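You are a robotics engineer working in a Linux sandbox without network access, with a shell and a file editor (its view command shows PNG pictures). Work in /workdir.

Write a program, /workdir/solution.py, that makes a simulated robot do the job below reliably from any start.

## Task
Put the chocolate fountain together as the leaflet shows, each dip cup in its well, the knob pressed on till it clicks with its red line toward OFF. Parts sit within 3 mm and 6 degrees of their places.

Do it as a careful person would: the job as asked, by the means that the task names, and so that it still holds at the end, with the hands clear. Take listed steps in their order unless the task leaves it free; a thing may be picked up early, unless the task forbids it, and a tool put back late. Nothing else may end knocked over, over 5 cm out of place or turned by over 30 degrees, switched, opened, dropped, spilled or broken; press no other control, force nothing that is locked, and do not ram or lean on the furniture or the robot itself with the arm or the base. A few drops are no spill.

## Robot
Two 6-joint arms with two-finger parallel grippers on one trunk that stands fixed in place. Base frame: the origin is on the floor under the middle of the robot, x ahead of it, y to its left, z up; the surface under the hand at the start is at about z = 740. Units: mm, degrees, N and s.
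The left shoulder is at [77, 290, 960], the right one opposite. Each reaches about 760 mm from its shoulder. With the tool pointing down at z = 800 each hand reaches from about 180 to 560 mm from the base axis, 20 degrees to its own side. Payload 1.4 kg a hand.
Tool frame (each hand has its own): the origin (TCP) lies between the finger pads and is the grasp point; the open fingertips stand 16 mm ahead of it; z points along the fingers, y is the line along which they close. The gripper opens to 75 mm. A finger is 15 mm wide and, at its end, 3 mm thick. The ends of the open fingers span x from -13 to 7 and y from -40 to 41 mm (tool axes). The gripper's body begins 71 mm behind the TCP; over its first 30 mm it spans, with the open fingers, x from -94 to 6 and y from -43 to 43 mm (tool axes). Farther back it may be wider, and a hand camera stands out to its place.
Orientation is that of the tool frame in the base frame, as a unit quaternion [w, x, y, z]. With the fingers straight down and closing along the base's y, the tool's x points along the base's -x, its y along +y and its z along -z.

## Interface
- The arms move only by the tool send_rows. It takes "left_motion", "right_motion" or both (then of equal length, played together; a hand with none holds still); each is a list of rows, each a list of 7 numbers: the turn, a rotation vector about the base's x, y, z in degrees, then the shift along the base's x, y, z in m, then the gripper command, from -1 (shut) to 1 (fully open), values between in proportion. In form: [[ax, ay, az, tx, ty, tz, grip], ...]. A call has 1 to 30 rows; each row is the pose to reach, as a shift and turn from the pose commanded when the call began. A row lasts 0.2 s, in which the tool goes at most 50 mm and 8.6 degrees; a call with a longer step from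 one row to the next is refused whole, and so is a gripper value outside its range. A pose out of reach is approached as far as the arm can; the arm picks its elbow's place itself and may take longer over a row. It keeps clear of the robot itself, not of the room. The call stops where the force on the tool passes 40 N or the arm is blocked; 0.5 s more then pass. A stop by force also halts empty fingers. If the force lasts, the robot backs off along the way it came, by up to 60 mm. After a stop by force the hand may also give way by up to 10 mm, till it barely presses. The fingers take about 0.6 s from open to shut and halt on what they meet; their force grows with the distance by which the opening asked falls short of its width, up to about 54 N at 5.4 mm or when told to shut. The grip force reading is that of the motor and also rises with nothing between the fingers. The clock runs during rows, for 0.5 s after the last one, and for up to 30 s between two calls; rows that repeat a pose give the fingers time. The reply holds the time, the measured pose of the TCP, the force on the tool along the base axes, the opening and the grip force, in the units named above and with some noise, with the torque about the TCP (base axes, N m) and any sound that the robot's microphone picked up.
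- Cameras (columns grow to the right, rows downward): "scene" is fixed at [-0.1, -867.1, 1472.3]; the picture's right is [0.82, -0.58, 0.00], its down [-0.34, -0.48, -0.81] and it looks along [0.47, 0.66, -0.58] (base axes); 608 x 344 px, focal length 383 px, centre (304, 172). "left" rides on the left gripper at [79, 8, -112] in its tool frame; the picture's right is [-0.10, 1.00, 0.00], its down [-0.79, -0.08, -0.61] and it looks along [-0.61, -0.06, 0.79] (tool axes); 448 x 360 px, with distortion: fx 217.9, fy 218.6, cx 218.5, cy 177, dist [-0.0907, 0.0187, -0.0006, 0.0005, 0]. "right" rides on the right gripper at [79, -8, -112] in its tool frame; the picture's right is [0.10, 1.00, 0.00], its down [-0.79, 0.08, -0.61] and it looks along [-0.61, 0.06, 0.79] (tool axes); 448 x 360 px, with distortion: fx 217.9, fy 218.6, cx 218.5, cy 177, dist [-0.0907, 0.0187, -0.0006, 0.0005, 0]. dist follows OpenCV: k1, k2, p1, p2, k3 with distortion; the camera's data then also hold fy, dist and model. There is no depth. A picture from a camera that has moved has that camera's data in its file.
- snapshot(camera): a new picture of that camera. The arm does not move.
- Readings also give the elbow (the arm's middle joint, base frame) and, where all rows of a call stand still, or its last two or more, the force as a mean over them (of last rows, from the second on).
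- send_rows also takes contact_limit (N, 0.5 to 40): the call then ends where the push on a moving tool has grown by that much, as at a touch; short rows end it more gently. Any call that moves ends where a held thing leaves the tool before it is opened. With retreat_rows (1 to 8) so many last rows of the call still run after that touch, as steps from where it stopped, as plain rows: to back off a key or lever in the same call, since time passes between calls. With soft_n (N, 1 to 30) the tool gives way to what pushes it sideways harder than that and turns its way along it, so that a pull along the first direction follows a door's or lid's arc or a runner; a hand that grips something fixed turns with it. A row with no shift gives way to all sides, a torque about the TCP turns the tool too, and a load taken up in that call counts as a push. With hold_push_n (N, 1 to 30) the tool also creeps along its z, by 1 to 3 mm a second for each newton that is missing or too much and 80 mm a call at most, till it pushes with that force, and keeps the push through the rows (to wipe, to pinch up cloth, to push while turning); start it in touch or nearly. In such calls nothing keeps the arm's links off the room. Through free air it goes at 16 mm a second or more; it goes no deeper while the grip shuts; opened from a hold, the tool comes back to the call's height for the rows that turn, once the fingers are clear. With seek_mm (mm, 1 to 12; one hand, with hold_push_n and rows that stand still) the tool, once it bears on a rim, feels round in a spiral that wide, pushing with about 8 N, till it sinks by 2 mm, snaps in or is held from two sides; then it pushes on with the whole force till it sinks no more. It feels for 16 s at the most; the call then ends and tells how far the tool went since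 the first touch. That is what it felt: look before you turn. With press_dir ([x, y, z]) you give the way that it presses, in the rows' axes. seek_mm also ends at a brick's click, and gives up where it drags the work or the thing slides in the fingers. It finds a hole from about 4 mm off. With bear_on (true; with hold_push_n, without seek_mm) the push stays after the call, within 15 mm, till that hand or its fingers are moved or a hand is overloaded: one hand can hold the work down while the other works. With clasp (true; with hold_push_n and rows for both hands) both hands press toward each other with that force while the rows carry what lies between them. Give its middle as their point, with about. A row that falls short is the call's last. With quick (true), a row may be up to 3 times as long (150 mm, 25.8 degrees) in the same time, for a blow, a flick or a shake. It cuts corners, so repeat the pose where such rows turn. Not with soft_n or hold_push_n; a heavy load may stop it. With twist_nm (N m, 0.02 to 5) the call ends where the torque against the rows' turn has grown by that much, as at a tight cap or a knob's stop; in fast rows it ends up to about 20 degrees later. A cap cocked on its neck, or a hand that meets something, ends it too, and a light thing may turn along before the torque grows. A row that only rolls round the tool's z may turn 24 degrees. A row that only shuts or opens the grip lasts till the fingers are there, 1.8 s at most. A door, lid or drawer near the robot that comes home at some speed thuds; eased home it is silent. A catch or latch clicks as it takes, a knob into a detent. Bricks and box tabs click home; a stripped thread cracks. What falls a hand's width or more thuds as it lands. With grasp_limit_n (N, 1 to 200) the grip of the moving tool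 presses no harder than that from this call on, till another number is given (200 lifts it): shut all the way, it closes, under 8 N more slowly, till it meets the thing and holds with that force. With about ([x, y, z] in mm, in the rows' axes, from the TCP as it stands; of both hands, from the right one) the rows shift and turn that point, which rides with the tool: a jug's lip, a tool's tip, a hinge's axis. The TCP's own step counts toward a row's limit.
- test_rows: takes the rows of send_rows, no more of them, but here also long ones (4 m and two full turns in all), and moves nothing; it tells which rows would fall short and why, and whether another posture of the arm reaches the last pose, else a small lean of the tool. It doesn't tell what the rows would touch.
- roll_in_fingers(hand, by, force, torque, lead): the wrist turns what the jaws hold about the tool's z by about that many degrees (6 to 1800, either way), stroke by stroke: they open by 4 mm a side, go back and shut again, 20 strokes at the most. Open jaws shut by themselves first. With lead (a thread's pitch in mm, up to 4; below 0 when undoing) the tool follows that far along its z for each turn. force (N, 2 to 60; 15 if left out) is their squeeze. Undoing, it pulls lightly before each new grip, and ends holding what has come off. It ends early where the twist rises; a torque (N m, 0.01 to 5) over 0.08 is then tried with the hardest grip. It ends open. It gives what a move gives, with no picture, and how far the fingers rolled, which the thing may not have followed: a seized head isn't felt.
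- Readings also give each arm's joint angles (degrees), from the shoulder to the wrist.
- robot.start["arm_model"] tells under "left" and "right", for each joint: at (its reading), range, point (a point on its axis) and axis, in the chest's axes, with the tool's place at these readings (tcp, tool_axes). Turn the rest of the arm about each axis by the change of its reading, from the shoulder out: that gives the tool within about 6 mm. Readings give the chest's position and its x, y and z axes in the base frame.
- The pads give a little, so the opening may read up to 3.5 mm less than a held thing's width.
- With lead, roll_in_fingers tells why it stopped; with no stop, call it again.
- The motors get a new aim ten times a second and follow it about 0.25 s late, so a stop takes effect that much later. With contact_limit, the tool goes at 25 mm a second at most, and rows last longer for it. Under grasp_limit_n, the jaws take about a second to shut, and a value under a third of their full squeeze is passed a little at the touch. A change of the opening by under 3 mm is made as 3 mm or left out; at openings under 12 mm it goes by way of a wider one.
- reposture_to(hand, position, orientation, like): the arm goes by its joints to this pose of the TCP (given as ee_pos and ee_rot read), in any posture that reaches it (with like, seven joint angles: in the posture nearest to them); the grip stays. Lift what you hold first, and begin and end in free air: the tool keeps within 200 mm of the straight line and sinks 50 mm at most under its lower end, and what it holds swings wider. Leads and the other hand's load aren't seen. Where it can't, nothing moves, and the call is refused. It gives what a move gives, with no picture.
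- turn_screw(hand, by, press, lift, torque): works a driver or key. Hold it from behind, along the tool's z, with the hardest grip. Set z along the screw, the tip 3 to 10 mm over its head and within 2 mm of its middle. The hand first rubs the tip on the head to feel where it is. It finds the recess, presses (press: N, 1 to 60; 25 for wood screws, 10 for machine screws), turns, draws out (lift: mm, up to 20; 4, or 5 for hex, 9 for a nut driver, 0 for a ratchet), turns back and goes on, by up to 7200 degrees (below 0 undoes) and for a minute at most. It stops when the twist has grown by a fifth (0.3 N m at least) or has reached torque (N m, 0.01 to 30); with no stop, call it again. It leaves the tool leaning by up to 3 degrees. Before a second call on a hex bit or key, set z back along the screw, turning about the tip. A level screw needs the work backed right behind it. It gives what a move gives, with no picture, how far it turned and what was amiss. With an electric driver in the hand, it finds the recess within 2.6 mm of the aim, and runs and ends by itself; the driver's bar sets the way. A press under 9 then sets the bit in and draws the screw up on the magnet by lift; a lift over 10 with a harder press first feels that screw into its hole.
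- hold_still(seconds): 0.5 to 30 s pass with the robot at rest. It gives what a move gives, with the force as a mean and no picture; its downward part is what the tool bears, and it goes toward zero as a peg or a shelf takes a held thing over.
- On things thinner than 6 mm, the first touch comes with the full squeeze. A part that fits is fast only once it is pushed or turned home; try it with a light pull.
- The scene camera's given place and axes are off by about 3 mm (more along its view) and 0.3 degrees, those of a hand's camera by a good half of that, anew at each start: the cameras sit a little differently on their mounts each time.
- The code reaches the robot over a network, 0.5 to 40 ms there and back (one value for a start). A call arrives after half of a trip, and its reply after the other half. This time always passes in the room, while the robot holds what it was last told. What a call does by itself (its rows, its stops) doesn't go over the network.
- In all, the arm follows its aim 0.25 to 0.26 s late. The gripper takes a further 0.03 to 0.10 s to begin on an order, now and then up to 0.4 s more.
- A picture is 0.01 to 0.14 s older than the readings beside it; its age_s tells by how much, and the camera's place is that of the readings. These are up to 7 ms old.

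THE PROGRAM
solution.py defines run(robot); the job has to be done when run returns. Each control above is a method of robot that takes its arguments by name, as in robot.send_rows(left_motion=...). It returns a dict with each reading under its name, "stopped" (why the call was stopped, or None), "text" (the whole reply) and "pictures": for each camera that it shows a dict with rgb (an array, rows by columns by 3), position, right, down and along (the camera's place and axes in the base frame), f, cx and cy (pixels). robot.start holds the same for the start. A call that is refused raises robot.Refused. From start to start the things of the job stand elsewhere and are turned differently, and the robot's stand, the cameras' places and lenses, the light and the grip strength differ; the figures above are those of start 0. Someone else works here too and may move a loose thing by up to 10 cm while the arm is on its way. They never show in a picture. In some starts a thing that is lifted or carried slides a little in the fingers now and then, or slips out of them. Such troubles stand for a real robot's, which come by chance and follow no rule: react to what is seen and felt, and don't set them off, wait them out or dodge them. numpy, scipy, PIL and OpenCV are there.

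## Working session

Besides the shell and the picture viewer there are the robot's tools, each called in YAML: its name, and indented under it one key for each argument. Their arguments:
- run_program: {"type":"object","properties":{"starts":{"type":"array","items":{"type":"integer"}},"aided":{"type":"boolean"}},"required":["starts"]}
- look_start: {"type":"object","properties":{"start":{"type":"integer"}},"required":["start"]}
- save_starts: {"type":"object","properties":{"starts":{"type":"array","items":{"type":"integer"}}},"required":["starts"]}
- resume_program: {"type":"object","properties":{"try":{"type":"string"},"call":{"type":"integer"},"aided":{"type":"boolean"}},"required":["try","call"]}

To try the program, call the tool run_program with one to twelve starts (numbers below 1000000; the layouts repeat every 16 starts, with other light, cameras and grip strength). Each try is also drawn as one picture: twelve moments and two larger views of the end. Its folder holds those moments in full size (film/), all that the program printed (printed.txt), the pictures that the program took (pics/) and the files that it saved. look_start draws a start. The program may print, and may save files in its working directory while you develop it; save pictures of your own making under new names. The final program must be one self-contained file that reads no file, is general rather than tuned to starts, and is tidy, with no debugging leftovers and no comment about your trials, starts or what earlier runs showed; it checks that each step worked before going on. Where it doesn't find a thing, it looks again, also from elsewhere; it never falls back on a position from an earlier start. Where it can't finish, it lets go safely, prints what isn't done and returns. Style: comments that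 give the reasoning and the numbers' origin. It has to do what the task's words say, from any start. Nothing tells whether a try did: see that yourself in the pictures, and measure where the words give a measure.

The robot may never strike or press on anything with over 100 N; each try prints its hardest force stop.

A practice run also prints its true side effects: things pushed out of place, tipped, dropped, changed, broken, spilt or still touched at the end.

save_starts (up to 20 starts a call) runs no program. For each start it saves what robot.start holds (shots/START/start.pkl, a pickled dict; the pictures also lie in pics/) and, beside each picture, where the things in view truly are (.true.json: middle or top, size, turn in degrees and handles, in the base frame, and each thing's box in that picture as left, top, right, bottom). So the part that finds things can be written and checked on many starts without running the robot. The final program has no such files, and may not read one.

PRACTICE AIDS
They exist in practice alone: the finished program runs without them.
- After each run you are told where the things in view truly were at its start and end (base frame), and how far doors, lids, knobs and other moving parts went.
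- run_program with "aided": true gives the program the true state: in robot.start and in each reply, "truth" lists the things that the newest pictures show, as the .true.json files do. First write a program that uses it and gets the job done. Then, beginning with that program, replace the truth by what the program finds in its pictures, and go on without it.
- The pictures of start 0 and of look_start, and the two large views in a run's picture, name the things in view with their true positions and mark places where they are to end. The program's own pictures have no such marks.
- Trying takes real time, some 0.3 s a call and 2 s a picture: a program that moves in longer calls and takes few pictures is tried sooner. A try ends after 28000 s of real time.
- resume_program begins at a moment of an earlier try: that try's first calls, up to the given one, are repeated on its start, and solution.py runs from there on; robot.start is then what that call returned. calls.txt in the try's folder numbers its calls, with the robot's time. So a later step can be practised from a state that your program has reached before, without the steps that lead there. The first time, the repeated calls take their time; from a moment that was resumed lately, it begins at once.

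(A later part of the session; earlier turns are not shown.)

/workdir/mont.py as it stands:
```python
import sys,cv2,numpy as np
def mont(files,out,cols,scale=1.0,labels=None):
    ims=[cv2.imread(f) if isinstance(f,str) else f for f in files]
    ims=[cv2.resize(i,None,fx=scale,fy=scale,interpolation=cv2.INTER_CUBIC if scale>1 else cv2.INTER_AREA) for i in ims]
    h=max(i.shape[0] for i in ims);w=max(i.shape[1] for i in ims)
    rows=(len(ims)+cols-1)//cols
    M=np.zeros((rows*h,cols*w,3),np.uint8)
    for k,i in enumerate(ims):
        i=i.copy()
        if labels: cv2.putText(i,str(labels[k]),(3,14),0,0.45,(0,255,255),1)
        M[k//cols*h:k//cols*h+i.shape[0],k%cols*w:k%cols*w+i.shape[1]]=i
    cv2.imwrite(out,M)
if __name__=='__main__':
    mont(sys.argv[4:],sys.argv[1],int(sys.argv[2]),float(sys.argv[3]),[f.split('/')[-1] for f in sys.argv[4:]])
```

run_program:
  starts: [200,201,202,203,204,205,206,207,208,209,210,211]

```text
start 200: the program ran to its end; ended at 660 s after 413 calls; force stops 0; side effects: none; picture: runs/053_start200/film.png
truly, at the start (base frame, mm): fountain base middle [492.0, 100.0, 777.0], turned -91.0 degrees; fountain basin middle [404.0, 398.0, 769.0], turned -118.0 degrees; long tower sleeve middle [293.0, 108.0, 762.0], turned -96.0 degrees; large fountain tier middle [664.0, 353.0, 756.0], turned 10.0 degrees; short tower sleeve middle [536.0, 551.0, 755.0], turned 1.0 degrees; medium fountain tier middle [316.0, -119.0, 756.0], turned 68.0 degrees; short tower sleeve middle [299.0, 3.0, 755.0], turned -81.0 degrees; small fountain tier middle [340.0, -304.0, 756.0], turned 59.0 degrees; fountain auger middle [519.0, -242.0, 864.0], turned -90.0 degrees; fountain crown middle [338.0, 232.0, 753.0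], turned 142.0 degrees; pink dip cup middle [438.0, -458.0, 763.0], turned 20.0 degrees; teal dip cup middle [672.0, -255.0, 763.0], turned -142.0 degrees; yellow dip cup middle [543.0, -372.0, 763.0], turned -130.0 degrees; purple dip cup middle [565.0, -121.0, 763.0], turned 80.0 degrees; control knob middle [359.0, 99.0, 749.0], turned -98.0 degrees; auger holder middle [519.0, -242.0, 770.0], turned -90.0 degrees
truly, at the end (base frame, mm): fountain base middle [492.0, 100.0, 777.0], turned -91.0 degrees; fountain basin middle [510.0, 100.0, 835.0], turned -157.0 degrees; long tower sleeve middle [511.0, 100.0, 878.0], turned -68.0 degrees; large fountain tier middle [511.0, 100.0, 908.0], turned -14.0 degrees; short tower sleeve middle [511.0, 101.0, 977.0], turned -43.0 degrees; medium fountain tier middle [511.0, 100.0, 954.0], turned 103.0 degrees; short tower sleeve middle [511.0, 100.0, 931.0], turned -48.0 degrees; small fountain tier middle [512.0, 100.0, 1000.0], turned 51.0 degrees; fountain auger middle [512.0, 100.0, 922.0], turned -66.0 degrees; fountain crown middle [512.0, 100.0, 1021.0], turned 168.0 degrees; pink dip cup middle [455.0, 219.0, 775.0], turned 91.0 degrees; teal dip cup middle [535.0, 218.0, 775.0], turned -113.0 degrees; yellow dip cup middle [449.0, -17.0, 775.0], turned -85.0 degrees; purple dip cup middle [530.0, -19.0, 775.0], turned 158.0 degrees; control knob middle [426.0, 101.0, 775.0], turned -92.0 degrees; auger holder middle [518.0, -239.0, 770.0], turned -90.0 degrees

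start 201: the program ran to its end; ended at 694 s after 449 calls; force stops 0; side effects: none; picture: runs/053_start201/film.png
truly, at the start (base frame, mm): fountain base middle [505.0, -94.0, 777.0], turned -91.0 degrees; fountain basin middle [345.0, 321.0, 769.0], turned -94.0 degrees; long tower sleeve middle [441.0, 164.0, 762.0], turned -115.0 degrees; large fountain tier middle [592.0, 268.0, 756.0], turned 167.0 degrees; short tower sleeve middle [358.0, 120.0, 755.0], turned 61.0 degrees; medium fountain tier middle [334.0, -244.0, 756.0], turned -172.0 degrees; short tower sleeve middle [565.0, -348.0, 755.0], turned -68.0 degrees; small fountain tier middle [689.0, -502.0, 756.0], turned -18.0 degrees; fountain auger middle [675.0, -386.0, 864.0], turned -80.0 degrees; fountain crown middle [470.0, 259.0, 753.0], turned -92.0 degrees; pink dip cup middle [460.0, -519.0, 763.0], turned 63.0 degrees; teal dip cup middle [374.0, -530.0, 763.0], turned -69.0 degrees; yellow dip cup middle [470.0, -315.0, 763.0], turned -101.0 degrees; purple dip cup middle [420.0, -420.0, 763.0], turned -12.0 degrees; control knob middle [294.0, -14.0, 749.0], turned -144.0 degrees
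truly, at the end (base frame, mm): fountain base middle [505.0, -94.0, 777.0], turned -91.0 degrees; fountain basin middle [523.0, -94.0, 835.0], turned -173.0 degrees; large fountain tier middle [524.0, -95.0, 908.0], turned 147.0 degrees; short tower sleeve middle [523.0, -95.0, 977.0], turned 30.0 degrees; medium fountain tier middle [523.0, -95.0, 954.0], turned 170.0 degrees; short tower sleeve middle [523.0, -95.0, 931.0], turned -42.0 degrees; small fountain tier middle [523.0, -96.0, 1000.0], turned 20.0 degrees; fountain auger middle [523.0, -94.0, 922.0], turned -52.0 degrees; fountain crown middle [523.0, -96.0, 1021.0], turned -127.0 degrees; pink dip cup middle [467.0, 25.0, 775.0], turned 131.0 degrees; teal dip cup middle [547.0, 23.0, 775.0], turned 1.0 degrees; yellow dip cup middle [464.0, -211.0, 775.0], turned -86.0 degrees; purple dip cup middle [543.0, -212.0, 775.0], turned 29.0 degrees; control knob middle [439.0, -93.0, 775.0], turned -90.0 degrees

start 202: the program ran to its end; ended at 1240 s after 837 calls; force stops 0; side effects: fountain medium was dropped, not set down; fountain small was dropped, not set down; picture: runs/053_start202/film.png
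truly, at the start (base frame, mm): fountain base middle [500.0, 19.0, 777.0], turned -86.0 degrees; fountain basin middle [371.0, 361.0, 769.0], turned 24.0 degrees; long tower sleeve middle [529.0, 226.0, 762.0], turned -98.0 degrees; large fountain tier middle [628.0, 413.0, 756.0], turned -172.0 degrees; short tower sleeve middle [604.0, 264.0, 755.0], turned -12.0 degrees; medium fountain tier middle [398.0, -227.0, 756.0], turned -140.0 degrees; short tower sleeve middle [331.0, 7.0, 755.0], turned -63.0 degrees; small fountain tier middle [362.0, -371.0, 756.0], turned 93.0 degrees; fountain auger middle [587.0, -292.0, 864.0], turned -88.0 degrees; fountain crown middle [352.0, 141.0, 753.0], turned -79.0 degrees; pink dip cup middle [732.0, -294.0, 763.0], turned -168.0 degrees; teal dip cup middle [507.0, -387.0, 763.0], turned 99.0 degrees; yellow dip cup middle [643.0, -393.0, 763.0], turned 79.0 degrees; purple dip cup middle [571.0, -195.0, 763.0], turned -88.0 degrees; control knob middle [343.0, -127.0, 749.0], turned -84.0 degrees; auger holder middle [587.0, -292.0, 770.0], turned -88.0 degrees
truly, at the end (base frame, mm):

start 203: the program ran to its end; ended at 581 s after 378 calls; force stops 0; side effects: none; picture: runs/053_start203/film.png
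truly, at the start (base frame, mm): fountain base middle [483.0, 84.0, 777.0], turned -90.0 degrees; fountain basin middle [315.0, 367.0, 769.0], turned -5.0 degrees; long tower sleeve middle [530.0, 504.0, 762.0], turned -14.0 degrees; large fountain tier middle [647.0, 358.0, 756.0], turned -27.0 degrees; short tower sleeve middle [459.0, 343.0, 755.0], turned 32.0 degrees; medium fountain tier middle [278.0, -121.0, 756.0], turned -95.0 degrees; short tower sleeve middle [444.0, -306.0, 755.0], turned 43.0 degrees; small fountain tier middle [265.0, -261.0, 756.0], turned -86.0 degrees; fountain auger middle [537.0, -249.0, 864.0], turned -99.0 degrees; fountain crown middle [310.0, 200.0, 753.0], turned -167.0 degrees; pink dip cup middle [382.0, -206.0, 763.0], turned 69.0 degrees; teal dip cup middle [367.0, -282.0, 763.0], turned -167.0 degrees; yellow dip cup middle [624.0, -363.0, 763.0], turned -66.0 degrees; purple dip cup middle [542.0, -148.0, 763.0], turned -157.0 degrees; control knob middle [276.0, -35.0, 749.0], turned -62.0 degrees; auger holder middle [537.0, -249.0, 770.0], turned -99.0 degrees
truly, at the end (base frame, mm): fountain base middle [483.0, 84.0, 777.0], turned -90.0 degrees; fountain basin middle [500.0, 85.0, 835.0], turned -49.0 degrees; long tower sleeve middle [500.0, 85.0, 878.0], turned -64.0 degrees; large fountain tier middle [501.0, 84.0, 908.0], turned -71.0 degrees; short tower sleeve middle [501.0, 84.0, 977.0], turned -4.0 degrees; medium fountain tier middle [501.0, 84.0, 954.0], turned -47.0 degrees; short tower sleeve middle [501.0, 84.0, 931.0], turned 85.0 degrees; small fountain tier middle [501.0, 84.0, 1000.0], turned -17.0 degrees; fountain auger middle [501.0, 84.0, 922.0], turned -64.0 degrees; fountain crown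 middle [501.0, 84.0, 1021.0], turned -123.0 degrees; pink dip cup middle [442.0, 203.0, 775.0], turned 112.0 degrees; teal dip cup middle [522.0, 202.0, 775.0], turned -100.0 degrees; yellow dip cup middle [444.0, -34.0, 775.0], turned -25.0 degrees; purple dip cup middle [524.0, -33.0, 775.0], turned -135.0 degrees; control knob middle [417.0, 84.0, 775.0], turned -90.0 degrees; auger holder middle [535.0, -248.0, 770.0], turned -99.0 degrees

start 204: the program ran to its end; ended at 501 s after 228 calls; force stops 0; side effects: none; picture: runs/053_start204/film.png
truly, at the start (base frame, mm): fountain base middle [489.0, -104.0, 777.0], turned -92.0 degrees; fountain basin middle [376.0, 250.0, 769.0], turned 164.0 degrees; long tower sleeve middle [517.0, 122.0, 762.0], turned -78.0 degrees; large fountain tier middle [656.0, 259.0, 756.0], turned 63.0 degrees; short tower sleeve middle [623.0, 121.0, 755.0], turned -180.0 degrees; medium fountain tier middle [524.0, -336.0, 756.0], turned -93.0 degrees; short tower sleeve middle [336.0, -261.0, 755.0], turned 24.0 degrees; small fountain tier middle [344.0, -470.0, 756.0], turned 14.0 degrees; fountain auger middle [582.0, -470.0, 864.0], turned -92.0 degrees; fountain crown middle [341.0, -113.0, 753.0], turned 21.0 degrees; pink dip cup middle [382.0, -596.0, 763.0], turned -85.0 degrees; teal dip cup middle [745.0, -422.0, 763.0], turned 24.0 degrees; yellow dip cup middle [475.0, -584.0, 763.0], turned -1.0 degrees; purple dip cup middle [419.0, -343.0, 763.0], turned -24.0 degrees; control knob middle [620.0, -99.0, 749.0], turned -105.0 degrees; auger holder middle [582.0, -470.0, 770.0], turned -92.0 degrees
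truly, at the end (base frame, mm): fountain base middle [489.0, -104.0, 777.0], turned -92.0 degrees; fountain basin middle [376.0, 250.0, 769.0], turned 164.0 degrees; long tower sleeve middle [517.0, 122.0, 762.0], turned -78.0 degrees; large fountain tier middle [656.0, 259.0, 756.0], turned 63.0 degrees; short tower sleeve middle [623.0, 121.0, 755.0], turned -180.0 degrees; medium fountain tier middle [524.0, -336.0, 756.0], turned -93.0 degrees; short tower sleeve middle [336.0, -261.0, 755.0], turned 24.0 degrees; small fountain tier middle [344.0, -470.0, 756.0], turned 14.0 degrees; fountain auger middle [582.0, -470.0, 864.0], turned -92.0 degrees; fountain crown middle [341.0, -113.0, 753.0], turned 21.0 degrees; pink dip cup middle [453.0, 14.0, 775.0], turned 1.0 degrees; teal dip cup middle [805.0, -464.0, 763.0], turned 24.0 degrees; yellow dip cup middle [445.0, -221.0, 775.0], turned 45.0 degrees; purple dip cup middle [525.0, -223.0, 775.0], turned -7.0 degrees; control knob middle [423.0, -102.0, 775.0], turned -94.0 degrees; auger holder middle [582.0, -470.0, 770.0], turned -92.0 degrees

start 205: the program ran to its end; ended at 620 s after 408 calls; force stops 0; side effects: none; picture: runs/053_start205/film.png
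truly, at the start (base frame, mm): fountain base middle [507.0, 32.0, 777.0], turned -100.0 degrees; fountain basin middle [349.0, 380.0, 769.0], turned -125.0 degrees; long tower sleeve middle [731.0, 255.0, 762.0], turned 131.0 degrees; large fountain tier middle [544.0, 405.0, 756.0], turned -73.0 degrees; short tower sleeve middle [628.0, 265.0, 755.0], turned -76.0 degrees; medium fountain tier middle [327.0, -171.0, 756.0], turned -176.0 degrees; short tower sleeve middle [297.0, -56.0, 755.0], turned -33.0 degrees; small fountain tier middle [405.0, -345.0, 756.0], turned 8.0 degrees; fountain auger middle [612.0, -347.0, 864.0], turned -92.0 degrees; fountain crown middle [345.0, 189.0, 753.0], turned 4.0 degrees; pink dip cup middle [594.0, -191.0, 763.0], turned -97.0 degrees; teal dip cup middle [621.0, -475.0, 763.0], turned 131.0 degrees; yellow dip cup middle [470.0, -236.0, 763.0], turned -92.0 degrees; purple dip cup middle [521.0, -349.0, 763.0], turned 38.0 degrees; control knob middle [367.0, 50.0, 749.0], turned 82.0 degrees; auger holder middle [612.0, -347.0, 770.0], turned -92.0 degrees
truly, at the end (base frame, mm): fountain base middle [507.0, 32.0, 777.0], turned -100.0 degrees; fountain basin middle [525.0, 29.0, 835.0], turned -170.0 degrees; large fountain tier middle [526.0, 28.0, 908.0], turned -96.0 degrees; short tower sleeve middle [526.0, 28.0, 931.0], turned -97.0 degrees; medium fountain tier middle [526.0, 28.0, 954.0], turned -145.0 degrees; short tower sleeve middle [527.0, 28.0, 977.0], turned -5.0 degrees; small fountain tier middle [526.0, 29.0, 1000.0], turned 72.0 degrees; fountain auger middle [525.0, 29.0, 922.0], turned -49.0 degrees; fountain crown middle [526.0, 29.0, 1021.0], turned 36.0 degrees; pink dip cup middle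 [488.0, 156.0, 775.0], turned -51.0 degrees; teal dip cup middle [567.0, 140.0, 775.0], turned 169.0 degrees; yellow dip cup middle [448.0, -77.0, 775.0], turned -70.0 degrees; purple dip cup middle [527.0, -90.0, 775.0], turned 69.0 degrees; control knob middle [442.0, 44.0, 775.0], turned -100.0 degrees; auger holder middle [610.0, -349.0, 770.0], turned -92.0 degrees

start 206: the program ran to its end; ended at 567 s after 367 calls; force stops 0; side effects: none; picture: runs/053_start206/film.png
truly, at the start (base frame, mm): fountain base middle [514.0, -26.0, 777.0], turned -97.0 degrees; fountain basin middle [391.0, 342.0, 769.0], turned -107.0 degrees; long tower sleeve middle [564.0, 197.0, 762.0], turned -17.0 degrees; large fountain tier middle [589.0, 318.0, 756.0], turned -105.0 degrees; short tower sleeve middle [423.0, 192.0, 755.0], turned -54.0 degrees; medium fountain tier middle [322.0, -304.0, 756.0], turned -39.0 degrees; short tower sleeve middle [322.0, -36.0, 755.0], turned 142.0 degrees; small fountain tier middle [324.0, -491.0, 756.0], turned 103.0 degrees; fountain auger middle [564.0, -357.0, 864.0], turned -86.0 degrees; fountain crown middle [321.0, 183.0, 753.0], turned 93.0 degrees; pink dip cup middle [473.0, -358.0, 763.0], turned -20.0 degrees; teal dip cup middle [567.0, -483.0, 763.0], turned -140.0 degrees; yellow dip cup middle [440.0, -485.0, 763.0], turned -67.0 degrees; purple dip cup middle [510.0, -264.0, 763.0], turned 25.0 degrees; control knob middle [350.0, 76.0, 749.0], turned -81.0 degrees; auger holder middle [564.0, -357.0, 770.0], turned -86.0 degrees
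truly, at the end (base frame, mm): fountain base middle [514.0, -26.0, 777.0], turned -97.0 degrees; fountain basin middle [533.0, -28.0, 835.0], turned -148.0 degrees; long tower sleeve middle [533.0, -28.0, 878.0], turned -39.0 degrees; large fountain tier middle [533.0, -28.0, 908.0], turned -146.0 degrees; short tower sleeve middle [533.0, -28.0, 931.0], turned -72.0 degrees; medium fountain tier middle [534.0, -28.0, 954.0], turned -60.0 degrees; short tower sleeve middle [533.0, -28.0, 977.0], turned 119.0 degrees; small fountain tier middle [533.0, -28.0, 1000.0], turned -163.0 degrees; fountain auger middle [533.0, -28.0, 922.0], turned -49.0 degrees; fountain crown middle [533.0, -28.0, 1021.0], turned 62.0 degrees; pink dip cup middle [489.0, 95.0, 775.0], turned 31.0 degrees; teal dip cup middle [569.0, 87.0, 775.0], turned -80.0 degrees; yellow dip cup middle [461.0, -138.0, 775.0], turned -19.0 degrees; purple dip cup middle [541.0, -147.0, 775.0], turned 37.0 degrees; control knob middle [449.0, -18.0, 775.0], turned -97.0 degrees; auger holder middle [562.0, -357.0, 770.0], turned -86.0 degrees

start 207: the program ran to its end; ended at 609 s after 427 calls; force stops 0; side effects: none; picture: runs/053_start207/film.png
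truly, at the start (base frame, mm): fountain base middle [494.0, -165.0, 777.0], turned -91.0 degrees; fountain basin middle [366.0, 153.0, 769.0], turned 121.0 degrees; long tower sleeve middle [519.0, 122.0, 762.0], turned 70.0 degrees; large fountain tier middle [619.0, 221.0, 756.0], turned -89.0 degrees; short tower sleeve middle [681.0, 18.0, 755.0], turned 47.0 degrees; medium fountain tier middle [326.0, -457.0, 756.0], turned -25.0 degrees; short tower sleeve middle [332.0, -142.0, 755.0], turned 144.0 degrees; small fountain tier middle [480.0, -399.0, 756.0], turned 108.0 degrees; fountain auger middle [592.0, -485.0, 864.0], turned -98.0 degrees; fountain crown middle [325.0, -6.0, 753.0], turned -81.0 degrees; pink dip cup middle [479.0, -647.0, 763.0], turned 53.0 degrees; teal dip cup middle [438.0, -537.0, 763.0], turned -97.0 degrees; yellow dip cup middle [329.0, -660.0, 763.0], turned 29.0 degrees; purple dip cup middle [361.0, -279.0, 763.0], turned 85.0 degrees; control knob middle [323.0, -219.0, 749.0], turned -144.0 degrees; auger holder middle [592.0, -485.0, 770.0], turned -98.0 degrees
truly, at the end (base frame, mm): fountain base middle [494.0, -165.0, 777.0], turned -91.0 degrees; fountain basin middle [513.0, -166.0, 835.0], turned 84.0 degrees; long tower sleeve middle [513.0, -165.0, 878.0], turned 38.0 degrees; large fountain tier middle [513.0, -165.0, 908.0], turned -112.0 degrees; short tower sleeve middle [513.0, -165.0, 931.0], turned 21.0 degrees; medium fountain tier middle [513.0, -165.0, 954.0], turned 40.0 degrees; short tower sleeve middle [513.0, -165.0, 977.0], turned 121.0 degrees; small fountain tier middle [512.0, -165.0, 1000.0], turned 129.0 degrees; fountain auger middle [512.0, -165.0, 922.0], turned -61.0 degrees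; fountain crown middle [512.0, -165.0, 1021.0], turned -117.0 degrees; pink dip cup middle [457.0, -46.0, 775.0], turned 130.0 degrees; teal dip cup middle [537.0, -48.0, 775.0], turned -37.0 degrees; yellow dip cup middle [453.0, -282.0, 775.0], turned 86.0 degrees; purple dip cup middle [532.0, -284.0, 775.0], turned 83.0 degrees; control knob middle [428.0, -164.0, 775.0], turned -92.0 degrees; auger holder middle [589.0, -484.0, 770.0], turned -98.0 degrees

start 208: the program ran to its end; ended at 559 s after 365 calls; force stops 0; side effects: none; picture: runs/053_start208/film.png
truly, at the start (base frame, mm): fountain base middle [504.0, -23.0, 777.0], turned -93.0 degrees; fountain basin middle [407.0, 392.0, 769.0], turned -115.0 degrees; long tower sleeve middle [366.0, 131.0, 762.0], turned 65.0 degrees; large fountain tier middle [643.0, 408.0, 756.0], turned -152.0 degrees; short tower sleeve middle [484.0, 205.0, 755.0], turned 178.0 degrees; medium fountain tier middle [325.0, -284.0, 756.0], turned 108.0 degrees; short tower sleeve middle [338.0, -97.0, 755.0], turned 59.0 degrees; small fountain tier middle [397.0, -471.0, 756.0], turned -35.0 degrees; fountain auger middle [654.0, -320.0, 864.0], turned -113.0 degrees; fountain crown middle [401.0, 239.0, 753.0], turned 143.0 degrees; pink dip cup middle [506.0, -383.0, 763.0], turned -25.0 degrees; teal dip cup middle [621.0, -531.0, 763.0], turned -4.0 degrees; yellow dip cup middle [426.0, -230.0, 763.0], turned 7.0 degrees; purple dip cup middle [545.0, -300.0, 763.0], turned -55.0 degrees; control knob middle [342.0, -19.0, 749.0], turned -53.0 degrees; fountain leaflet middle [729.0, 72.0, 873.0], turned -90.0 degrees
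truly, at the end (base frame, mm): fountain base middle [504.0, -23.0, 777.0], turned -93.0 degrees; fountain basin middle [522.0, -24.0, 835.0], turned -165.0 degrees; long tower sleeve middle [522.0, -24.0, 878.0], turned 58.0 degrees; large fountain tier middle [523.0, -24.0, 908.0], turned 168.0 degrees; short tower sleeve middle [523.0, -24.0, 977.0], turned 155.0 degrees; medium fountain tier middle [523.0, -25.0, 954.0], turned 85.0 degrees; short tower sleeve middle [523.0, -25.0, 931.0], turned 79.0 degrees; small fountain tier middle [523.0, -24.0, 1000.0], turned 24.0 degrees; fountain auger middle [522.0, -24.0, 922.0], turned -78.0 degrees; fountain crown middle [522.0, -24.0, 1021.0], turned 111.0 degrees; pink dip cup middle [470.0, 99.0, 775.0], turned 31.0 degrees; teal dip cup middle [550.0, 94.0, 775.0], turned 59.0 degrees; yellow dip cup middle [459.0, -138.0, 775.0], turned -19.0 degrees; purple dip cup middle [538.0, -141.0, 775.0], turned -36.0 degrees; control knob middle [438.0, -19.0, 775.0], turned -92.0 degrees

start 209: the program ran to its end; ended at 554 s after 372 calls; force stops 0; side effects: none; picture: runs/053_start209/film.png
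truly, at the start (base frame, mm): fountain base middle [494.0, -15.0, 777.0], turned -92.0 degrees; fountain basin middle [358.0, 434.0, 769.0], turned -139.0 degrees; long tower sleeve middle [565.0, 363.0, 762.0], turned -114.0 degrees; large fountain tier middle [714.0, 410.0, 756.0], turned -30.0 degrees; short tower sleeve middle [510.0, 208.0, 755.0], turned 32.0 degrees; medium fountain tier middle [298.0, -221.0, 756.0], turned -127.0 degrees; short tower sleeve middle [324.0, -87.0, 755.0], turned 83.0 degrees; small fountain tier middle [356.0, -360.0, 756.0], turned -54.0 degrees; fountain auger middle [585.0, -305.0, 864.0], turned -90.0 degrees; fountain crown middle [330.0, 92.0, 753.0], turned -96.0 degrees; pink dip cup middle [463.0, -293.0, 763.0], turned 5.0 degrees; teal dip cup middle [601.0, -430.0, 763.0], turned -8.0 degrees; yellow dip cup middle [425.0, -226.0, 763.0], turned 0.0 degrees; purple dip cup middle [696.0, -296.0, 763.0], turned 139.0 degrees; control knob middle [300.0, 231.0, 749.0], turned -67.0 degrees; auger holder middle [585.0, -305.0, 770.0], turned -90.0 degrees
truly, at the end (base frame, mm): fountain base middle [494.0, -15.0, 777.0], turned -92.0 degrees; fountain basin middle [512.0, -16.0, 835.0], turned 162.0 degrees; long tower sleeve middle [512.0, -17.0, 878.0], turned -156.0 degrees; large fountain tier middle [512.0, -17.0, 908.0], turned -75.0 degrees; short tower sleeve middle [512.0, -17.0, 977.0], turned 8.0 degrees; medium fountain tier middle [512.0, -18.0, 954.0], turned -87.0 degrees; short tower sleeve middle [512.0, -18.0, 931.0], turned 104.0 degrees; small fountain tier middle [512.0, -17.0, 1000.0], turned 18.0 degrees; fountain auger middle [513.0, -17.0, 922.0], turned -57.0 degrees; fountain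 crown middle [512.0, -17.0, 1021.0], turned -124.0 degrees; pink dip cup middle [460.0, 105.0, 775.0], turned 79.0 degrees; teal dip cup middle [539.0, 101.0, 775.0], turned 46.0 degrees; yellow dip cup middle [450.0, -131.0, 775.0], turned -19.0 degrees; purple dip cup middle [530.0, -135.0, 775.0], turned -167.0 degrees; control knob middle [428.0, -12.0, 775.0], turned -95.0 degrees; auger holder middle [580.0, -305.0, 770.0], turned -90.0 degrees

start 210: the program ran to its end; ended at 774 s after 472 calls; force stops 0; side effects: none; picture: runs/053_start210/film.png
truly, at the start (base frame, mm): fountain base middle [525.0, 80.0, 777.0], turned -90.0 degrees; fountain basin middle [423.0, 385.0, 769.0], turned -85.0 degrees; long tower sleeve middle [553.0, 297.0, 762.0], turned -106.0 degrees; large fountain tier middle [617.0, 441.0, 756.0], turned 97.0 degrees; short tower sleeve middle [677.0, 203.0, 755.0], turned -1.0 degrees; medium fountain tier middle [383.0, -154.0, 756.0], turned 110.0 degrees; short tower sleeve middle [376.0, -14.0, 755.0], turned 134.0 degrees; small fountain tier middle [417.0, -274.0, 756.0], turned 92.0 degrees; fountain auger middle [558.0, -310.0, 864.0], turned -102.0 degrees; fountain crown middle [374.0, 210.0, 753.0], turned -58.0 degrees; pink dip cup middle [426.0, -403.0, 763.0], turned 83.0 degrees; teal dip cup middle [498.0, -172.0, 763.0], turned 85.0 degrees; yellow dip cup middle [551.0, -409.0, 763.0], turned -8.0 degrees; purple dip cup middle [662.0, -74.0, 763.0], turned 21.0 degrees; control knob middle [675.0, 55.0, 749.0], turned 46.0 degrees; auger holder middle [558.0, -310.0, 770.0], turned -102.0 degrees
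truly, at the end (base frame, mm): fountain base middle [525.0, 80.0, 777.0], turned -90.0 degrees; fountain basin middle [542.0, 80.0, 835.0], turned -122.0 degrees; long tower sleeve middle [542.0, 80.0, 878.0], turned -127.0 degrees; large fountain tier middle [543.0, 80.0, 908.0], turned 58.0 degrees; short tower sleeve middle [543.0, 80.0, 931.0], turned 0.0 degrees; medium fountain tier middle [543.0, 80.0, 954.0], turned 132.0 degrees; short tower sleeve middle [544.0, 80.0, 977.0], turned 155.0 degrees; small fountain tier middle [544.0, 79.0, 1000.0], turned 135.0 degrees; fountain auger middle [543.0, 79.0, 922.0], turned -64.0 degrees; fountain crown middle [544.0, 79.0, 1021.0], turned -39.0 degrees; pink dip cup middle [485.0, 199.0, 775.0], turned 149.0 degrees; teal dip cup middle [564.0, 198.0, 775.0], turned 121.0 degrees; yellow dip cup middle [485.0, -37.0, 775.0], turned 37.0 degrees; purple dip cup middle [564.0, -38.0, 775.0], turned 28.0 degrees; control knob middle [459.0, 80.0, 775.0], turned -92.0 degrees; auger holder middle [556.0, -310.0, 770.0], turned -102.0 degrees

start 211: the program ran to its end; ended at 874 s after 450 calls; force stops 0; side effects: none; picture: runs/053_start211/film.png
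truly, at the start (base frame, mm): fountain base middle [498.0, 70.0, 777.0], turned -93.0 degrees; fountain basin middle [384.0, 367.0, 769.0], turned -159.0 degrees; long tower sleeve middle [350.0, 193.0, 762.0], turned 84.0 degrees; large fountain tier middle [579.0, 398.0, 756.0], turned -86.0 degrees; short tower sleeve middle [701.0, 274.0, 755.0], turned 157.0 degrees; medium fountain tier middle [327.0, -197.0, 756.0], turned -34.0 degrees; short tower sleeve middle [324.0, -28.0, 755.0], turned -67.0 degrees; small fountain tier middle [371.0, -447.0, 756.0], turned 114.0 degrees; fountain auger middle [644.0, -286.0, 864.0], turned -102.0 degrees; fountain crown middle [283.0, 99.0, 753.0], turned -56.0 degrees; pink dip cup middle [569.0, -434.0, 763.0], turned -94.0 degrees; teal dip cup middle [358.0, -318.0, 763.0], turned -104.0 degrees; yellow dip cup middle [451.0, -237.0, 763.0], turned 34.0 degrees; purple dip cup middle [537.0, -277.0, 763.0], turned -133.0 degrees; control knob middle [532.0, -133.0, 749.0], turned -77.0 degrees; auger holder middle [644.0, -286.0, 770.0], turned -102.0 degrees
truly, at the end (base frame, mm): fountain base middle [498.0, 70.0, 777.0], turned -93.0 degrees; fountain basin middle [516.0, 69.0, 835.0], turned 166.0 degrees; long tower sleeve middle [515.0, 70.0, 878.0], turned 79.0 degrees; large fountain tier middle [516.0, 70.0, 908.0], turned -125.0 degrees; short tower sleeve middle [528.0, 253.0, 760.0], turned 91.0 degrees; medium fountain tier middle [516.0, 70.0, 954.0], turned -6.0 degrees; short tower sleeve middle [516.0, 70.0, 931.0], turned -43.0 degrees; small fountain tier middle [371.0, -447.0, 756.0], turned 114.0 degrees; fountain auger middle [644.0, -286.0, 864.0], turned -102.0 degrees; fountain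 crown middle [283.0, 99.0, 753.0], turned -56.0 degrees; pink dip cup middle [464.0, 190.0, 775.0], turned -29.0 degrees; teal dip cup middle [544.0, 186.0, 775.0], turned -49.0 degrees; yellow dip cup middle [452.0, -45.0, 775.0], turned 58.0 degrees; control knob middle [432.0, 74.0, 775.0], turned -93.0 degrees
```

```bash
cd /workdir/dev && export OMP_NUM_THREADS=1 OPENBLAS_NUM_THREADS=1 && python3 sm.py 053 | cut -c1-330
```

```text
053_start200: 414 calls 660s
  knob: 6 strokes
  purple cup: VACANT purple cup 0.07313485588242645; UNABLE it has gone from between the fingers; MISSING ['purple cup']
053_start201: 450 calls 694s
  knob: 23 strokes
  purple cup: VACANT purple cup 0.013854438917918979; UNABLE it has gone from between the fingers; MISSING ['purple cup']
  small tier: 3 dips
  crown: 2 downs
053_start202: 838 calls 1240s
  knob: 6 strokes; VACANT long sleeve 0.3052332593792286; VACANT short sleeve 0.2967117602601207
  pink cup: VACANT basin 0.30454326029446127
  basin: MISSING ['basin', 'long sleeve', 'short sleeve']; VACANT basin 0.1660556703612314; UNABLE the base is not where it was seen; MISSING []; MOVED base 0.5933716409015397; VACANT crown 0.1719607684873601
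  long sleeve: VACANT short sleeve 0.298541242610581; UNABLE the fingers did not close on it x2; MISSING ['long sleeve', 'crown'] x2; VACANT long sleeve 0.24367129026633447; VACANT crown 0.12168148512193948; VACANT long sleeve 0.25623065115874444; VACANT crown 0.14307034581845074; UNABLE it is not where it was seen; MISSING ['lo
  medium tier: 5 dips; VACANT short sleeve 0.20170165620750335
  short sleeve: MISSING ['short sleeve']; UNABLE it is not where it was seen
  small tier: 2 downs; UNABLE it did not stay in its seat; MISSING ['small tier']; VACANT crown 0.33184322659794474; UNABLE it is not where it was seen
  auger: 66 sinks; UNABLE it catches in the tower
  crown: MISSING ['crown'] x4; UNABLE it did not stay in its seat; MOVED small tier 0.2383257128625659 396.573105924486; MOVED small tier 0.19902752605774088 204.55295616031702; [735] {'heard': 'thud'}
053_start203: 379 calls 581s
  knob: 3 strokes
053_start204: 229 calls 501s
  knob: 5 strokes
  teal cup: VACANT teal cup 0.036017951585758774; UNABLE it is not where it was seen; MISSING ['teal cup']
  teal cup: UNABLE no grasp is in reach and clear of other things x12; MISSING [] x5
053_start205: 409 calls 620s
  knob: 10 strokes
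  teal cup: 3 dips
053_start206: 368 calls 567s
  knob: 7 strokes
053_start207: 428 calls 609s
  knob: 10 strokes
  large tier: 5 dips
  short sleeve: 5 dips
053_start208: 366 calls 559s
  knob: 6 strokes
053_start209: 373 calls 554s
  knob: 6 strokes
053_start210: 473 calls 774s
  knob: 4 strokes; UNABLE its red line was not seen, or not rightly; VACANT knob 0.2799051557630568; UNABLE it has gone from between the fingers; MISSING ['knob']
  pink cup: 6 dips; 3 downs
053_start211: 451 calls 874s
  knob: 24 strokes
  short sleeve: STOP stopped in row 10 (left hand): the held thing left the ; UNABLE the arm was stopped on its way; DROPPED from [526.5 284.7 794.2] []; MISSING ['short sleeve']; UNABLE it is not where it was seen x11; MISSING [] x5
```

View /workdir/runs/053_start202/film.png

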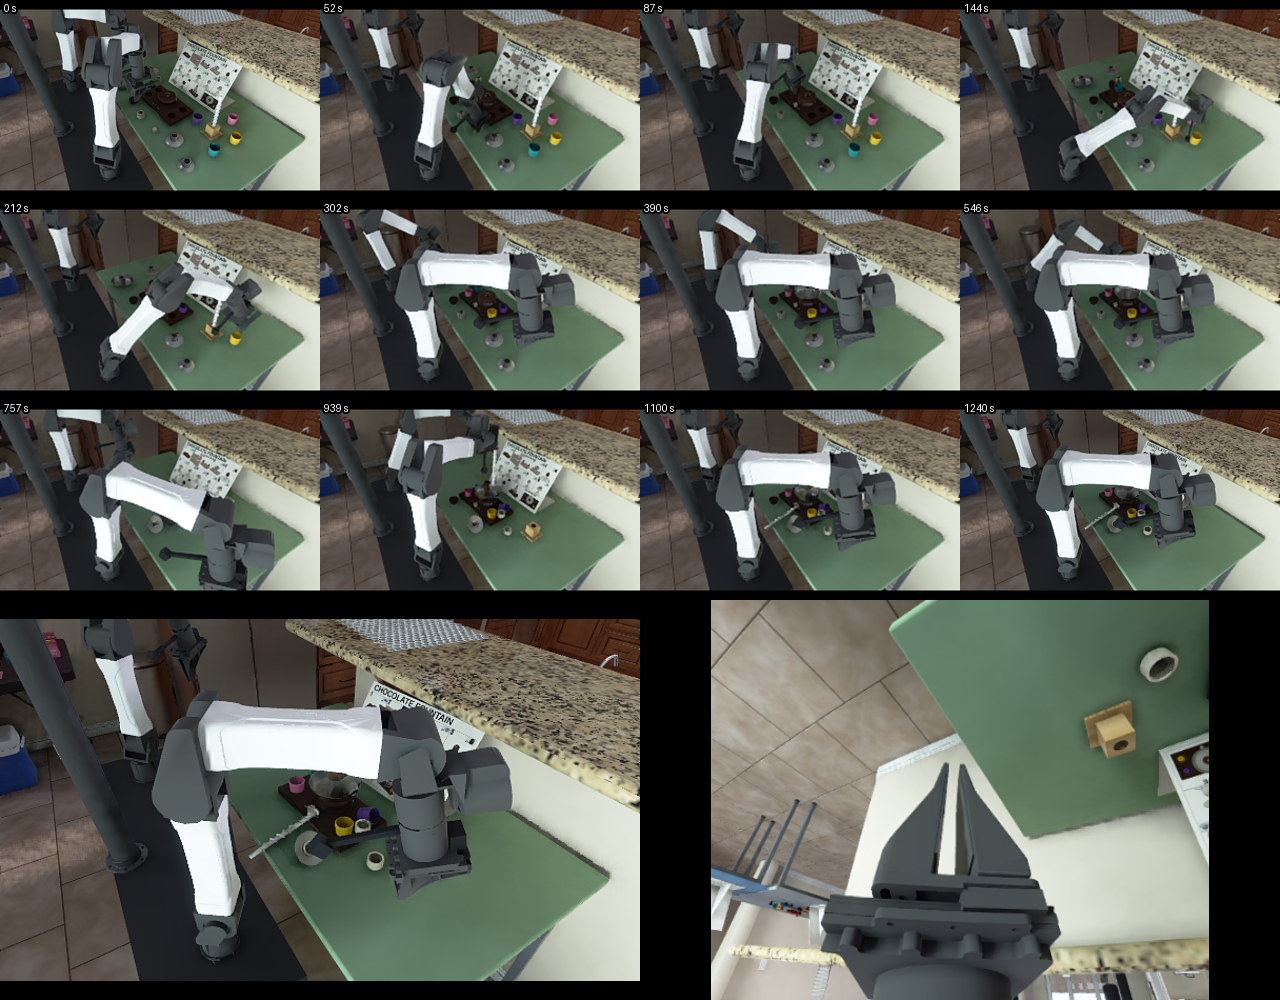

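```bash
cd /workdir && head -c 5000 runs/053_start202/out.txt | cut -c1-220; ls runs/053_start202/pics | head -30; cat dev/lib.py | head -70; ls dev
```

```text
base 0.43
steel [24.  2.]
base 0.51
steel [21.  0.]
holder 0.39
leaflet 0.33
yellow 1.25
medium 1.04
purple 0.79
small  0.72
knob 0.72
short  0.72
teal c 0.69
large  0.69
pink c 0.62
short  0.53
crown 0.48
basin 0.36
long s 0.15
base 0.55
steel [29.  0.]
holder 0.53
leaflet 0.35
short  1.44
large  1.41
yellow 1.32
knob 1.08
medium 1.08
teal c 0.78
purple 0.77
small  0.72
basin 0.72
pink c 0.7
short  0.69
long s 0.49
crown 0.48
  line [190.9   5.6  -8.9] 0.76 0.68
  mark 190.9 +- 9.1 to base 97.6
  line [94.7 -1.5  0.2] 0.89 0.89
  mark 94.7 +- 3.3 to base 1.4
  line [97.5 -0.4 -0.1] 0.85 0.9
  mark 97.5 +- 3.0 to base 4.2
  line [86.9  2.5  0.7] 0.17 0.88
counter 691.0
@ 0 call 19
knob 19.3
  direct 38.5 take [14.5 13.5] leave [22.6 22.8]
  plan 38.5 right [21.9  6.2  3.3] None
  watch 13 [ 370.  -143.7  803.7] [ 0.2 -0.2 -1. ] [0. 0. 1.]
  sightings [(array([ 0.5, -1.3,  0. ]), np.float64(1.0))]
  #22 r0.91 base 0.89 rest [ 0.  0. -0.] | knob 0.84/44 nudge [-3.2  4.4  0.   0.   0. ] seat [-100.6 -135.9  -26.5] lean 0.0 
  line [95.8 -0.2  0.3] 0.93 0.95
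  mark 95.8 +- 0.7 to base 2.5
  sightings [(array([3.1, 0.9, 0. ]), np.float64(0.95))]
  jump? right 0.74 -> 0.74 of 915 [ 0.5 -0.1 -0.   0.   0.1  0. ]
  #24 r0.74 base 0.88 rest [ 0.1 -0.   0. ] | knob 0.86/40 nudge [-2.5  4.5  0.   0.   0. ] seat [-100.  -135.6  -26.5] lean 0.0 [('basin', 0.07), ('long sleeve', 0.31), ('short sleeve', 0.3)]
  VACANT long sleeve 0.3052332593792286
  VACANT short sleeve 0.2967117602601207
  line [96.4 -0.2  0.2] 0.88 0.79
  mark 96.4 +- 1.3 to base 3.0
  settle 2 [-0.3 -0.5 -0.2] [-0.  -0.  -0.1]
  #27 r0.80 base 0.87 rest [ 0.2 -0.2  0.2] | knob 0.88/44 nudge [-2.4  4.4  0.   0.   0. ] seat [-100.  -135.7  -26.5] lean 0.0 
  line [96.2 -0.2 -0.2] 0.86 0.56
  mark 96.2 +- 1.9 to base 2.8
  settle 1 [ 0.2 -0.7  0.1] [-0.  -0.  -0.2]
  gap 21.4 60.5
  local [ 0.2  0.4 -0.1] [-0.4  0.  -0.9]
  #31 r0.80 base 0.89 rest [ 0.3 -0.1  0.2] | knob 0.91/23 nudge [-0.  -0.   0.1 -0.   0.1] seat [-101.2 -136.3   -2. ] lean 0.2 
  line [96.1 -0.3 -0.1] 0.87 0.57
  mark 96.1 +- 1.9 to base 2.5
  #33 r0.81 base 0.90 rest [-0.4 -0.2  0.1] | knob 0.90/22 nudge [-0.2 -0.   0.  -0.   0.2] seat [ 2.1  1.4 27.9] lean 0.4 [('large tier', 0.35)]
  line [96.5 -0.1  0.4] 0.78 0.57
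  mark 96.5 +- 1.9 to base 0.5
  #35 r0.83 base 0.89 rest [-0.1  0.1  0.1] | knob 0.91/22 nudge [-0.2 -0.   0.  -0.   0.2] seat [ 0.6  1.2 15.4] lean 0.4 
  line [95.2 -0.2  0.6] 0.9 0.56
  mark 95.2 +- 1.9 to base -0.7
  stroke [-3.8  5.3 10.5] [0.6, 0.3, 3.2]
  stroke [-2.3 -1.5 10.4] [0.1, 1.5, 2.1]
  stroke [-2.2  1.5 10.3] [-4.5, -4.1, 1.7]
  stroke [-1.4 -2.3 10.8] [4.6, 6.1, 2.7]
  stroke [-0.6  1.8  7.5] [2.8, 0.7, 1.4]
  stroke [-0.6 -2.6  3.8] [-2.2, -1.8, 0.5]
  #44 r0.80 base 0.89 rest [-0.4 -0.2  0.3] | knob 1.00/22 nudge [-0.1 -0.   0.1 -0.   0.3] seat [0.3 0.1 1.6] lean 0.1 [('large tier', 0.32)]
  line [95.2 -0.3  0.4] 0.83 0.56
  mark 95.2 +- 1.9 to base -1.0
  down [0.3 0.1 1.6] [-0.4, -0.7, 0.4]
  press 8 [ 0.  -0.9  0. ] [-6.1, -6.3, 7.3]
  press 14 [-0.4 -1.2 -1. ] [1.6, 0.6, 13.3]
  [47] {'heard': 'snap'}
  press 20 [-1.5 -2.6 -2.8] [1.2, 1.3, 18.1]
  #49 r0.81 base 0.90 rest [-0.4 -0.2  0.1] | knob 0.95/22 nudge [-0.  -0.   0.1 -0.   0.4] seat [ 0.4 -0.1  0.2] lean 0.3 
  line [95.6 -0.2  0.4] 0.83 0.56
  mark 95.6 +- 1.9 to base -0.5
  check 0.89 [ 0.2 -0.2  0.6] 1.2
  #52 r0.82 base 0.89 rest [-0.4  0.   0.4] | knob 0.89/40 nudge [ 0.5 -0.   0.2 -0.   0.1] seat [ 0.5 -0.1  0.2] lean 0.1 [('basin', 0.26)]
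  line [96.8 -0.1  0. ] 0.86 0.79
  mark 96.8 +- 1.2 to base 0.7
  true -0.7 (np.float64(96.80679669947523), np.float64(1.2422990384742978))
@ 1 call 52
teal cup 87.2
  direct 12.8 take [1000000.       0.] leave [ 4.  10.9]
  plan 12.8 right [ 44.6 338.4 407. ] None
  sightings [(array([ 2.1, -0.7,  0. ]), np.float64(0.99))]
  #54 r0.88 base 0.00 rest [ 0.1  0.  -0. ] | teal c 0.98/65 nudge [ 1.5 -0.1  0.   0.   0. ] seat [ -62.5 -524.3  -12. ] lean 0.0 
  settle 1 [ 0.1 -0.4 -0.5] [0.3 0.5 0.2]
  #56 r0.86 base 0.00 rest [-0.1  0.5 -0.2] | teal c 0.96/72 nudge [ 1.2 -0.1  0.   0.   0. ] seat [ -62.8 -524.3  -12. ] lean 0.0 
  gap 47.2 11.5
  local [ 1.5 -2.5 -1.3] [-0.7  0.  -0.7]
  #59 r0.79 base 0.00 rest [ 0.2  0.  -0. ] | teal c 0.85/54 nudge [ 0.3 -0.1 -0.1 -0.  -0. ] seat [ -64.6 -522.6    9.1] lean 0.6 
  jump? right 0.68 -> 0.66 of 251 [-0.4 -1.1 -1.5  0.7  0.2  0.2]
  #62 r0.68 base 0.80 rest [-0.2 -0.2 -0.1] | teal c 1.00/54 nudge [ 0.1 -0.1 -0.  -0.  -0.1] seat [ 0.1 -2.  28.3] lean 0.0 [('basin', 0.32)]
  jump? right 0.68 -> 0.69 of 248 [ 0.5 -1.1 -0.6  0.6  0.2  0.4]
  #64 r0.68 base 0.84 rest [ 0.1 -0.4  0. ] | teal c 0.93/54 nudge [ 0.  -0.1  0.  -0.1 -0.1] seat [-0.2 -1.  17.4] lean 0.1 [('basin', 0.28)]
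  dip [0. 0.] [-0.3 -0.9 15.8] [ 0.3 -0.4  5.7] [6.0, 5.1, -1.8]
  jump? right 0.63 -> 0.63 of 219 [ 0.8 -1.6 -0.2  0.5  1.1  0.4]
  #68 r0.63 base 0.81 rest [-0.  -0.5  0.1] | teal c 0.91/32 nudge [-0.1 -0.2  0.1 -0.   0.2] sea
000_left.json
000_left.png
000_right.json
000_right.png
000_scene.json
000_scene.png
002_left.json
002_left.png
003_right.json
003_right.png
006_left.json
006_left.png
007_right.json
007_right.png
009_left.json
009_left.png
010_right.json
010_right.png
013_left.json
013_left.png
014_right.json
014_right.png
016_left.json
016_left.png
017_right.json
017_right.png
019_left.json
019_left.png
020_right.json
020_right.png
import sys,pickle,glob,json,time
sys.path.insert(0,'/workdir')
from mont import mont
for _f in sorted(glob.glob('/workdir/src/s*.py')): exec(compile(open(_f).read(),_f,'exec'))
np.set_printoptions(precision=2,suppress=True,linewidth=200)
def load(run): return pickle.load(open(f'/workdir/runs/{run}/log.pkl','rb'))
def runname(s): return ('008' if s<28 else '009')+f'_start{s}'
def quat(q): return Rotation.from_quat([q[1],q[2],q[3],q[0]]).as_matrix()
def campose(pic):
    u,_,v=np.linalg.svd(np.array([pic['right'],pic['down'],pic['along']],float).T);return Pose(pic['position'],u@v)
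def reading(r,side): return Pose(r[side+'_ee_pos'],quat(r[side+'_ee_rot']))
TN={'fountain base':'base','fountain basin':'basin','long tower sleeve':'long sleeve','short tower sleeve':'short sleeve','large fountain tier':'large tier','medium fountain tier':'medium tier','small fountain tier':'small tier','fountain auger':'auger','fountain crown':'crown','control knob':'knob','fountain leaflet':'leaflet','auger holder':'holder',**{c+' dip cup':c+' cup' for c in('pink','teal','yellow','purple')}}
NAMES=list(KINDS)+['short sleeve']
CH={'left':Chain([60,300,960]),'right':Chain([60,-300,960])}
def setup(L):
    mounts={}
    for e in L:
        if e['cam']!='scene' and e['cam'] not in mounts: mounts[e['cam']]=reading(e['read'],e['cam']).inverse()@campose(e['pic'])
    w=World(CH,mounts,NAMES);pics=[]
    for e in L:
        if e['cam']=='scene':continue
        s=e['cam'];q=CH[s].solve(campose(e['pic'])@mounts[s].inverse());p=Picture(e['pic'],s,q,e['read'][s+'_finger_gap'],mounts[s]);p.tag=e['tag'];pics.append(p)
    return w,pics
def truths(L):
    T=[]
    for e in L:
        for t in e['truth'] or []:
            n=TN.get(t['name'])
            if n is None: continue
            if not any(a==n and np.hypot(*(np.array(t['centre'])-b['centre'])[:2])<30 for a,b in T): T.append((n,t))
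    out=[]
    for n,t in T:
        R=about_z(t['yaw']+90);p=np.array(t['centre'][:2]+[t['foot_top_z'][0]],float)
        if n=='leaflet':p=p-96*R[:,0]
        out.append((n,Pose(p,R)))
    return out
def draw(w,p,sc=2,things=None,gamma=.8):
    im=cv2.resize((255*(p.rgb[...,::-1]/255.)**gamma).astype(np.uint8),None,fx=sc,fy=sc,interpolation=cv2.INTER_CUBIC)
    w.q[p.side]=p.q;cam=w.camera(p)
    for t,(P,S) in w.visible_edges(p,things or w.known()).items():
        for u in (p.project(cam,w.pose(t).to_world(P))+.5)*sc-.5: cv2.circle(im,tuple(np.round(u*16).astype(int)),10,(0,0,255),-1,cv2.LINE_AA,4)
    cs,_=cv2.findContours(cv2.resize(p.free,None,fx=sc,fy=sc,interpolation=0),cv2.RETR_LIST,cv2.CHAIN_APPROX_NONE);cv2.drawContours(im,cs,-1,(255,200,0),1)
    return im[::-1,::-1].copy()
004_start0_x.pkl
004_start0_xx.pkl
004_start4_x.pkl
004_start4_xx.pkl
F.pkl
an6.py
ax.py
base0.py
base1.py
base2.py
c1.pkl
c2.pkl
col.pkl
col2.pkl
e1.py
e10.py
e11.py
e12.py
e13.py
e14.py
e15.py
e16.py
e17.py
e18.py
e19.py
e2.py
e3.py
e4.py
e5.py
e6.py
e7.py
e8.py
e9.py
ed.py
fake.py
fit0.py
fit1.py
fit2.py
fit3.py
fit4.py
fit5.py
kin.py
knobviews.pkl
leaf.py
lib.py
o.sh
off.py
p1.py
p2.py
p3.py
p4.py
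p5.py
q1.py
q10.py
q11.py
q12.py
q2.py
q3.py
q4.py
q5.py
q6.py
q7.py
q8.py
q9.py
rp.py
scenes.pkl
sd.py
sm.py
spy.py
stiff.py
sv.py
t1.py
t10.py
t11.py
t12.py
t13.py
t14.py
t15.py
t16.py
t17.py
t2.py
t3.py
t4.py
t5.py
t6.py
t7.py
t8.py
t9.py
z1.py
z10.py
z11.py
z12.py
z13.py
z14.py
z15.py
z16.py
z17.py
z18.py
z19.py
z2.py
z20.py
z21.py
z22.py
z23.py
z24.py
z25.py
z26.py
z27.py
z28.py
z29.py
z3.py
z30.py
z31.py
z32.py
z33.py
z34.py
z4.py
z40.py
z41.py
z42.py
z43.py
z44.py
z45.py
z46.py
z5.py
z6.py
z7.py
z8.py
z9.py
```

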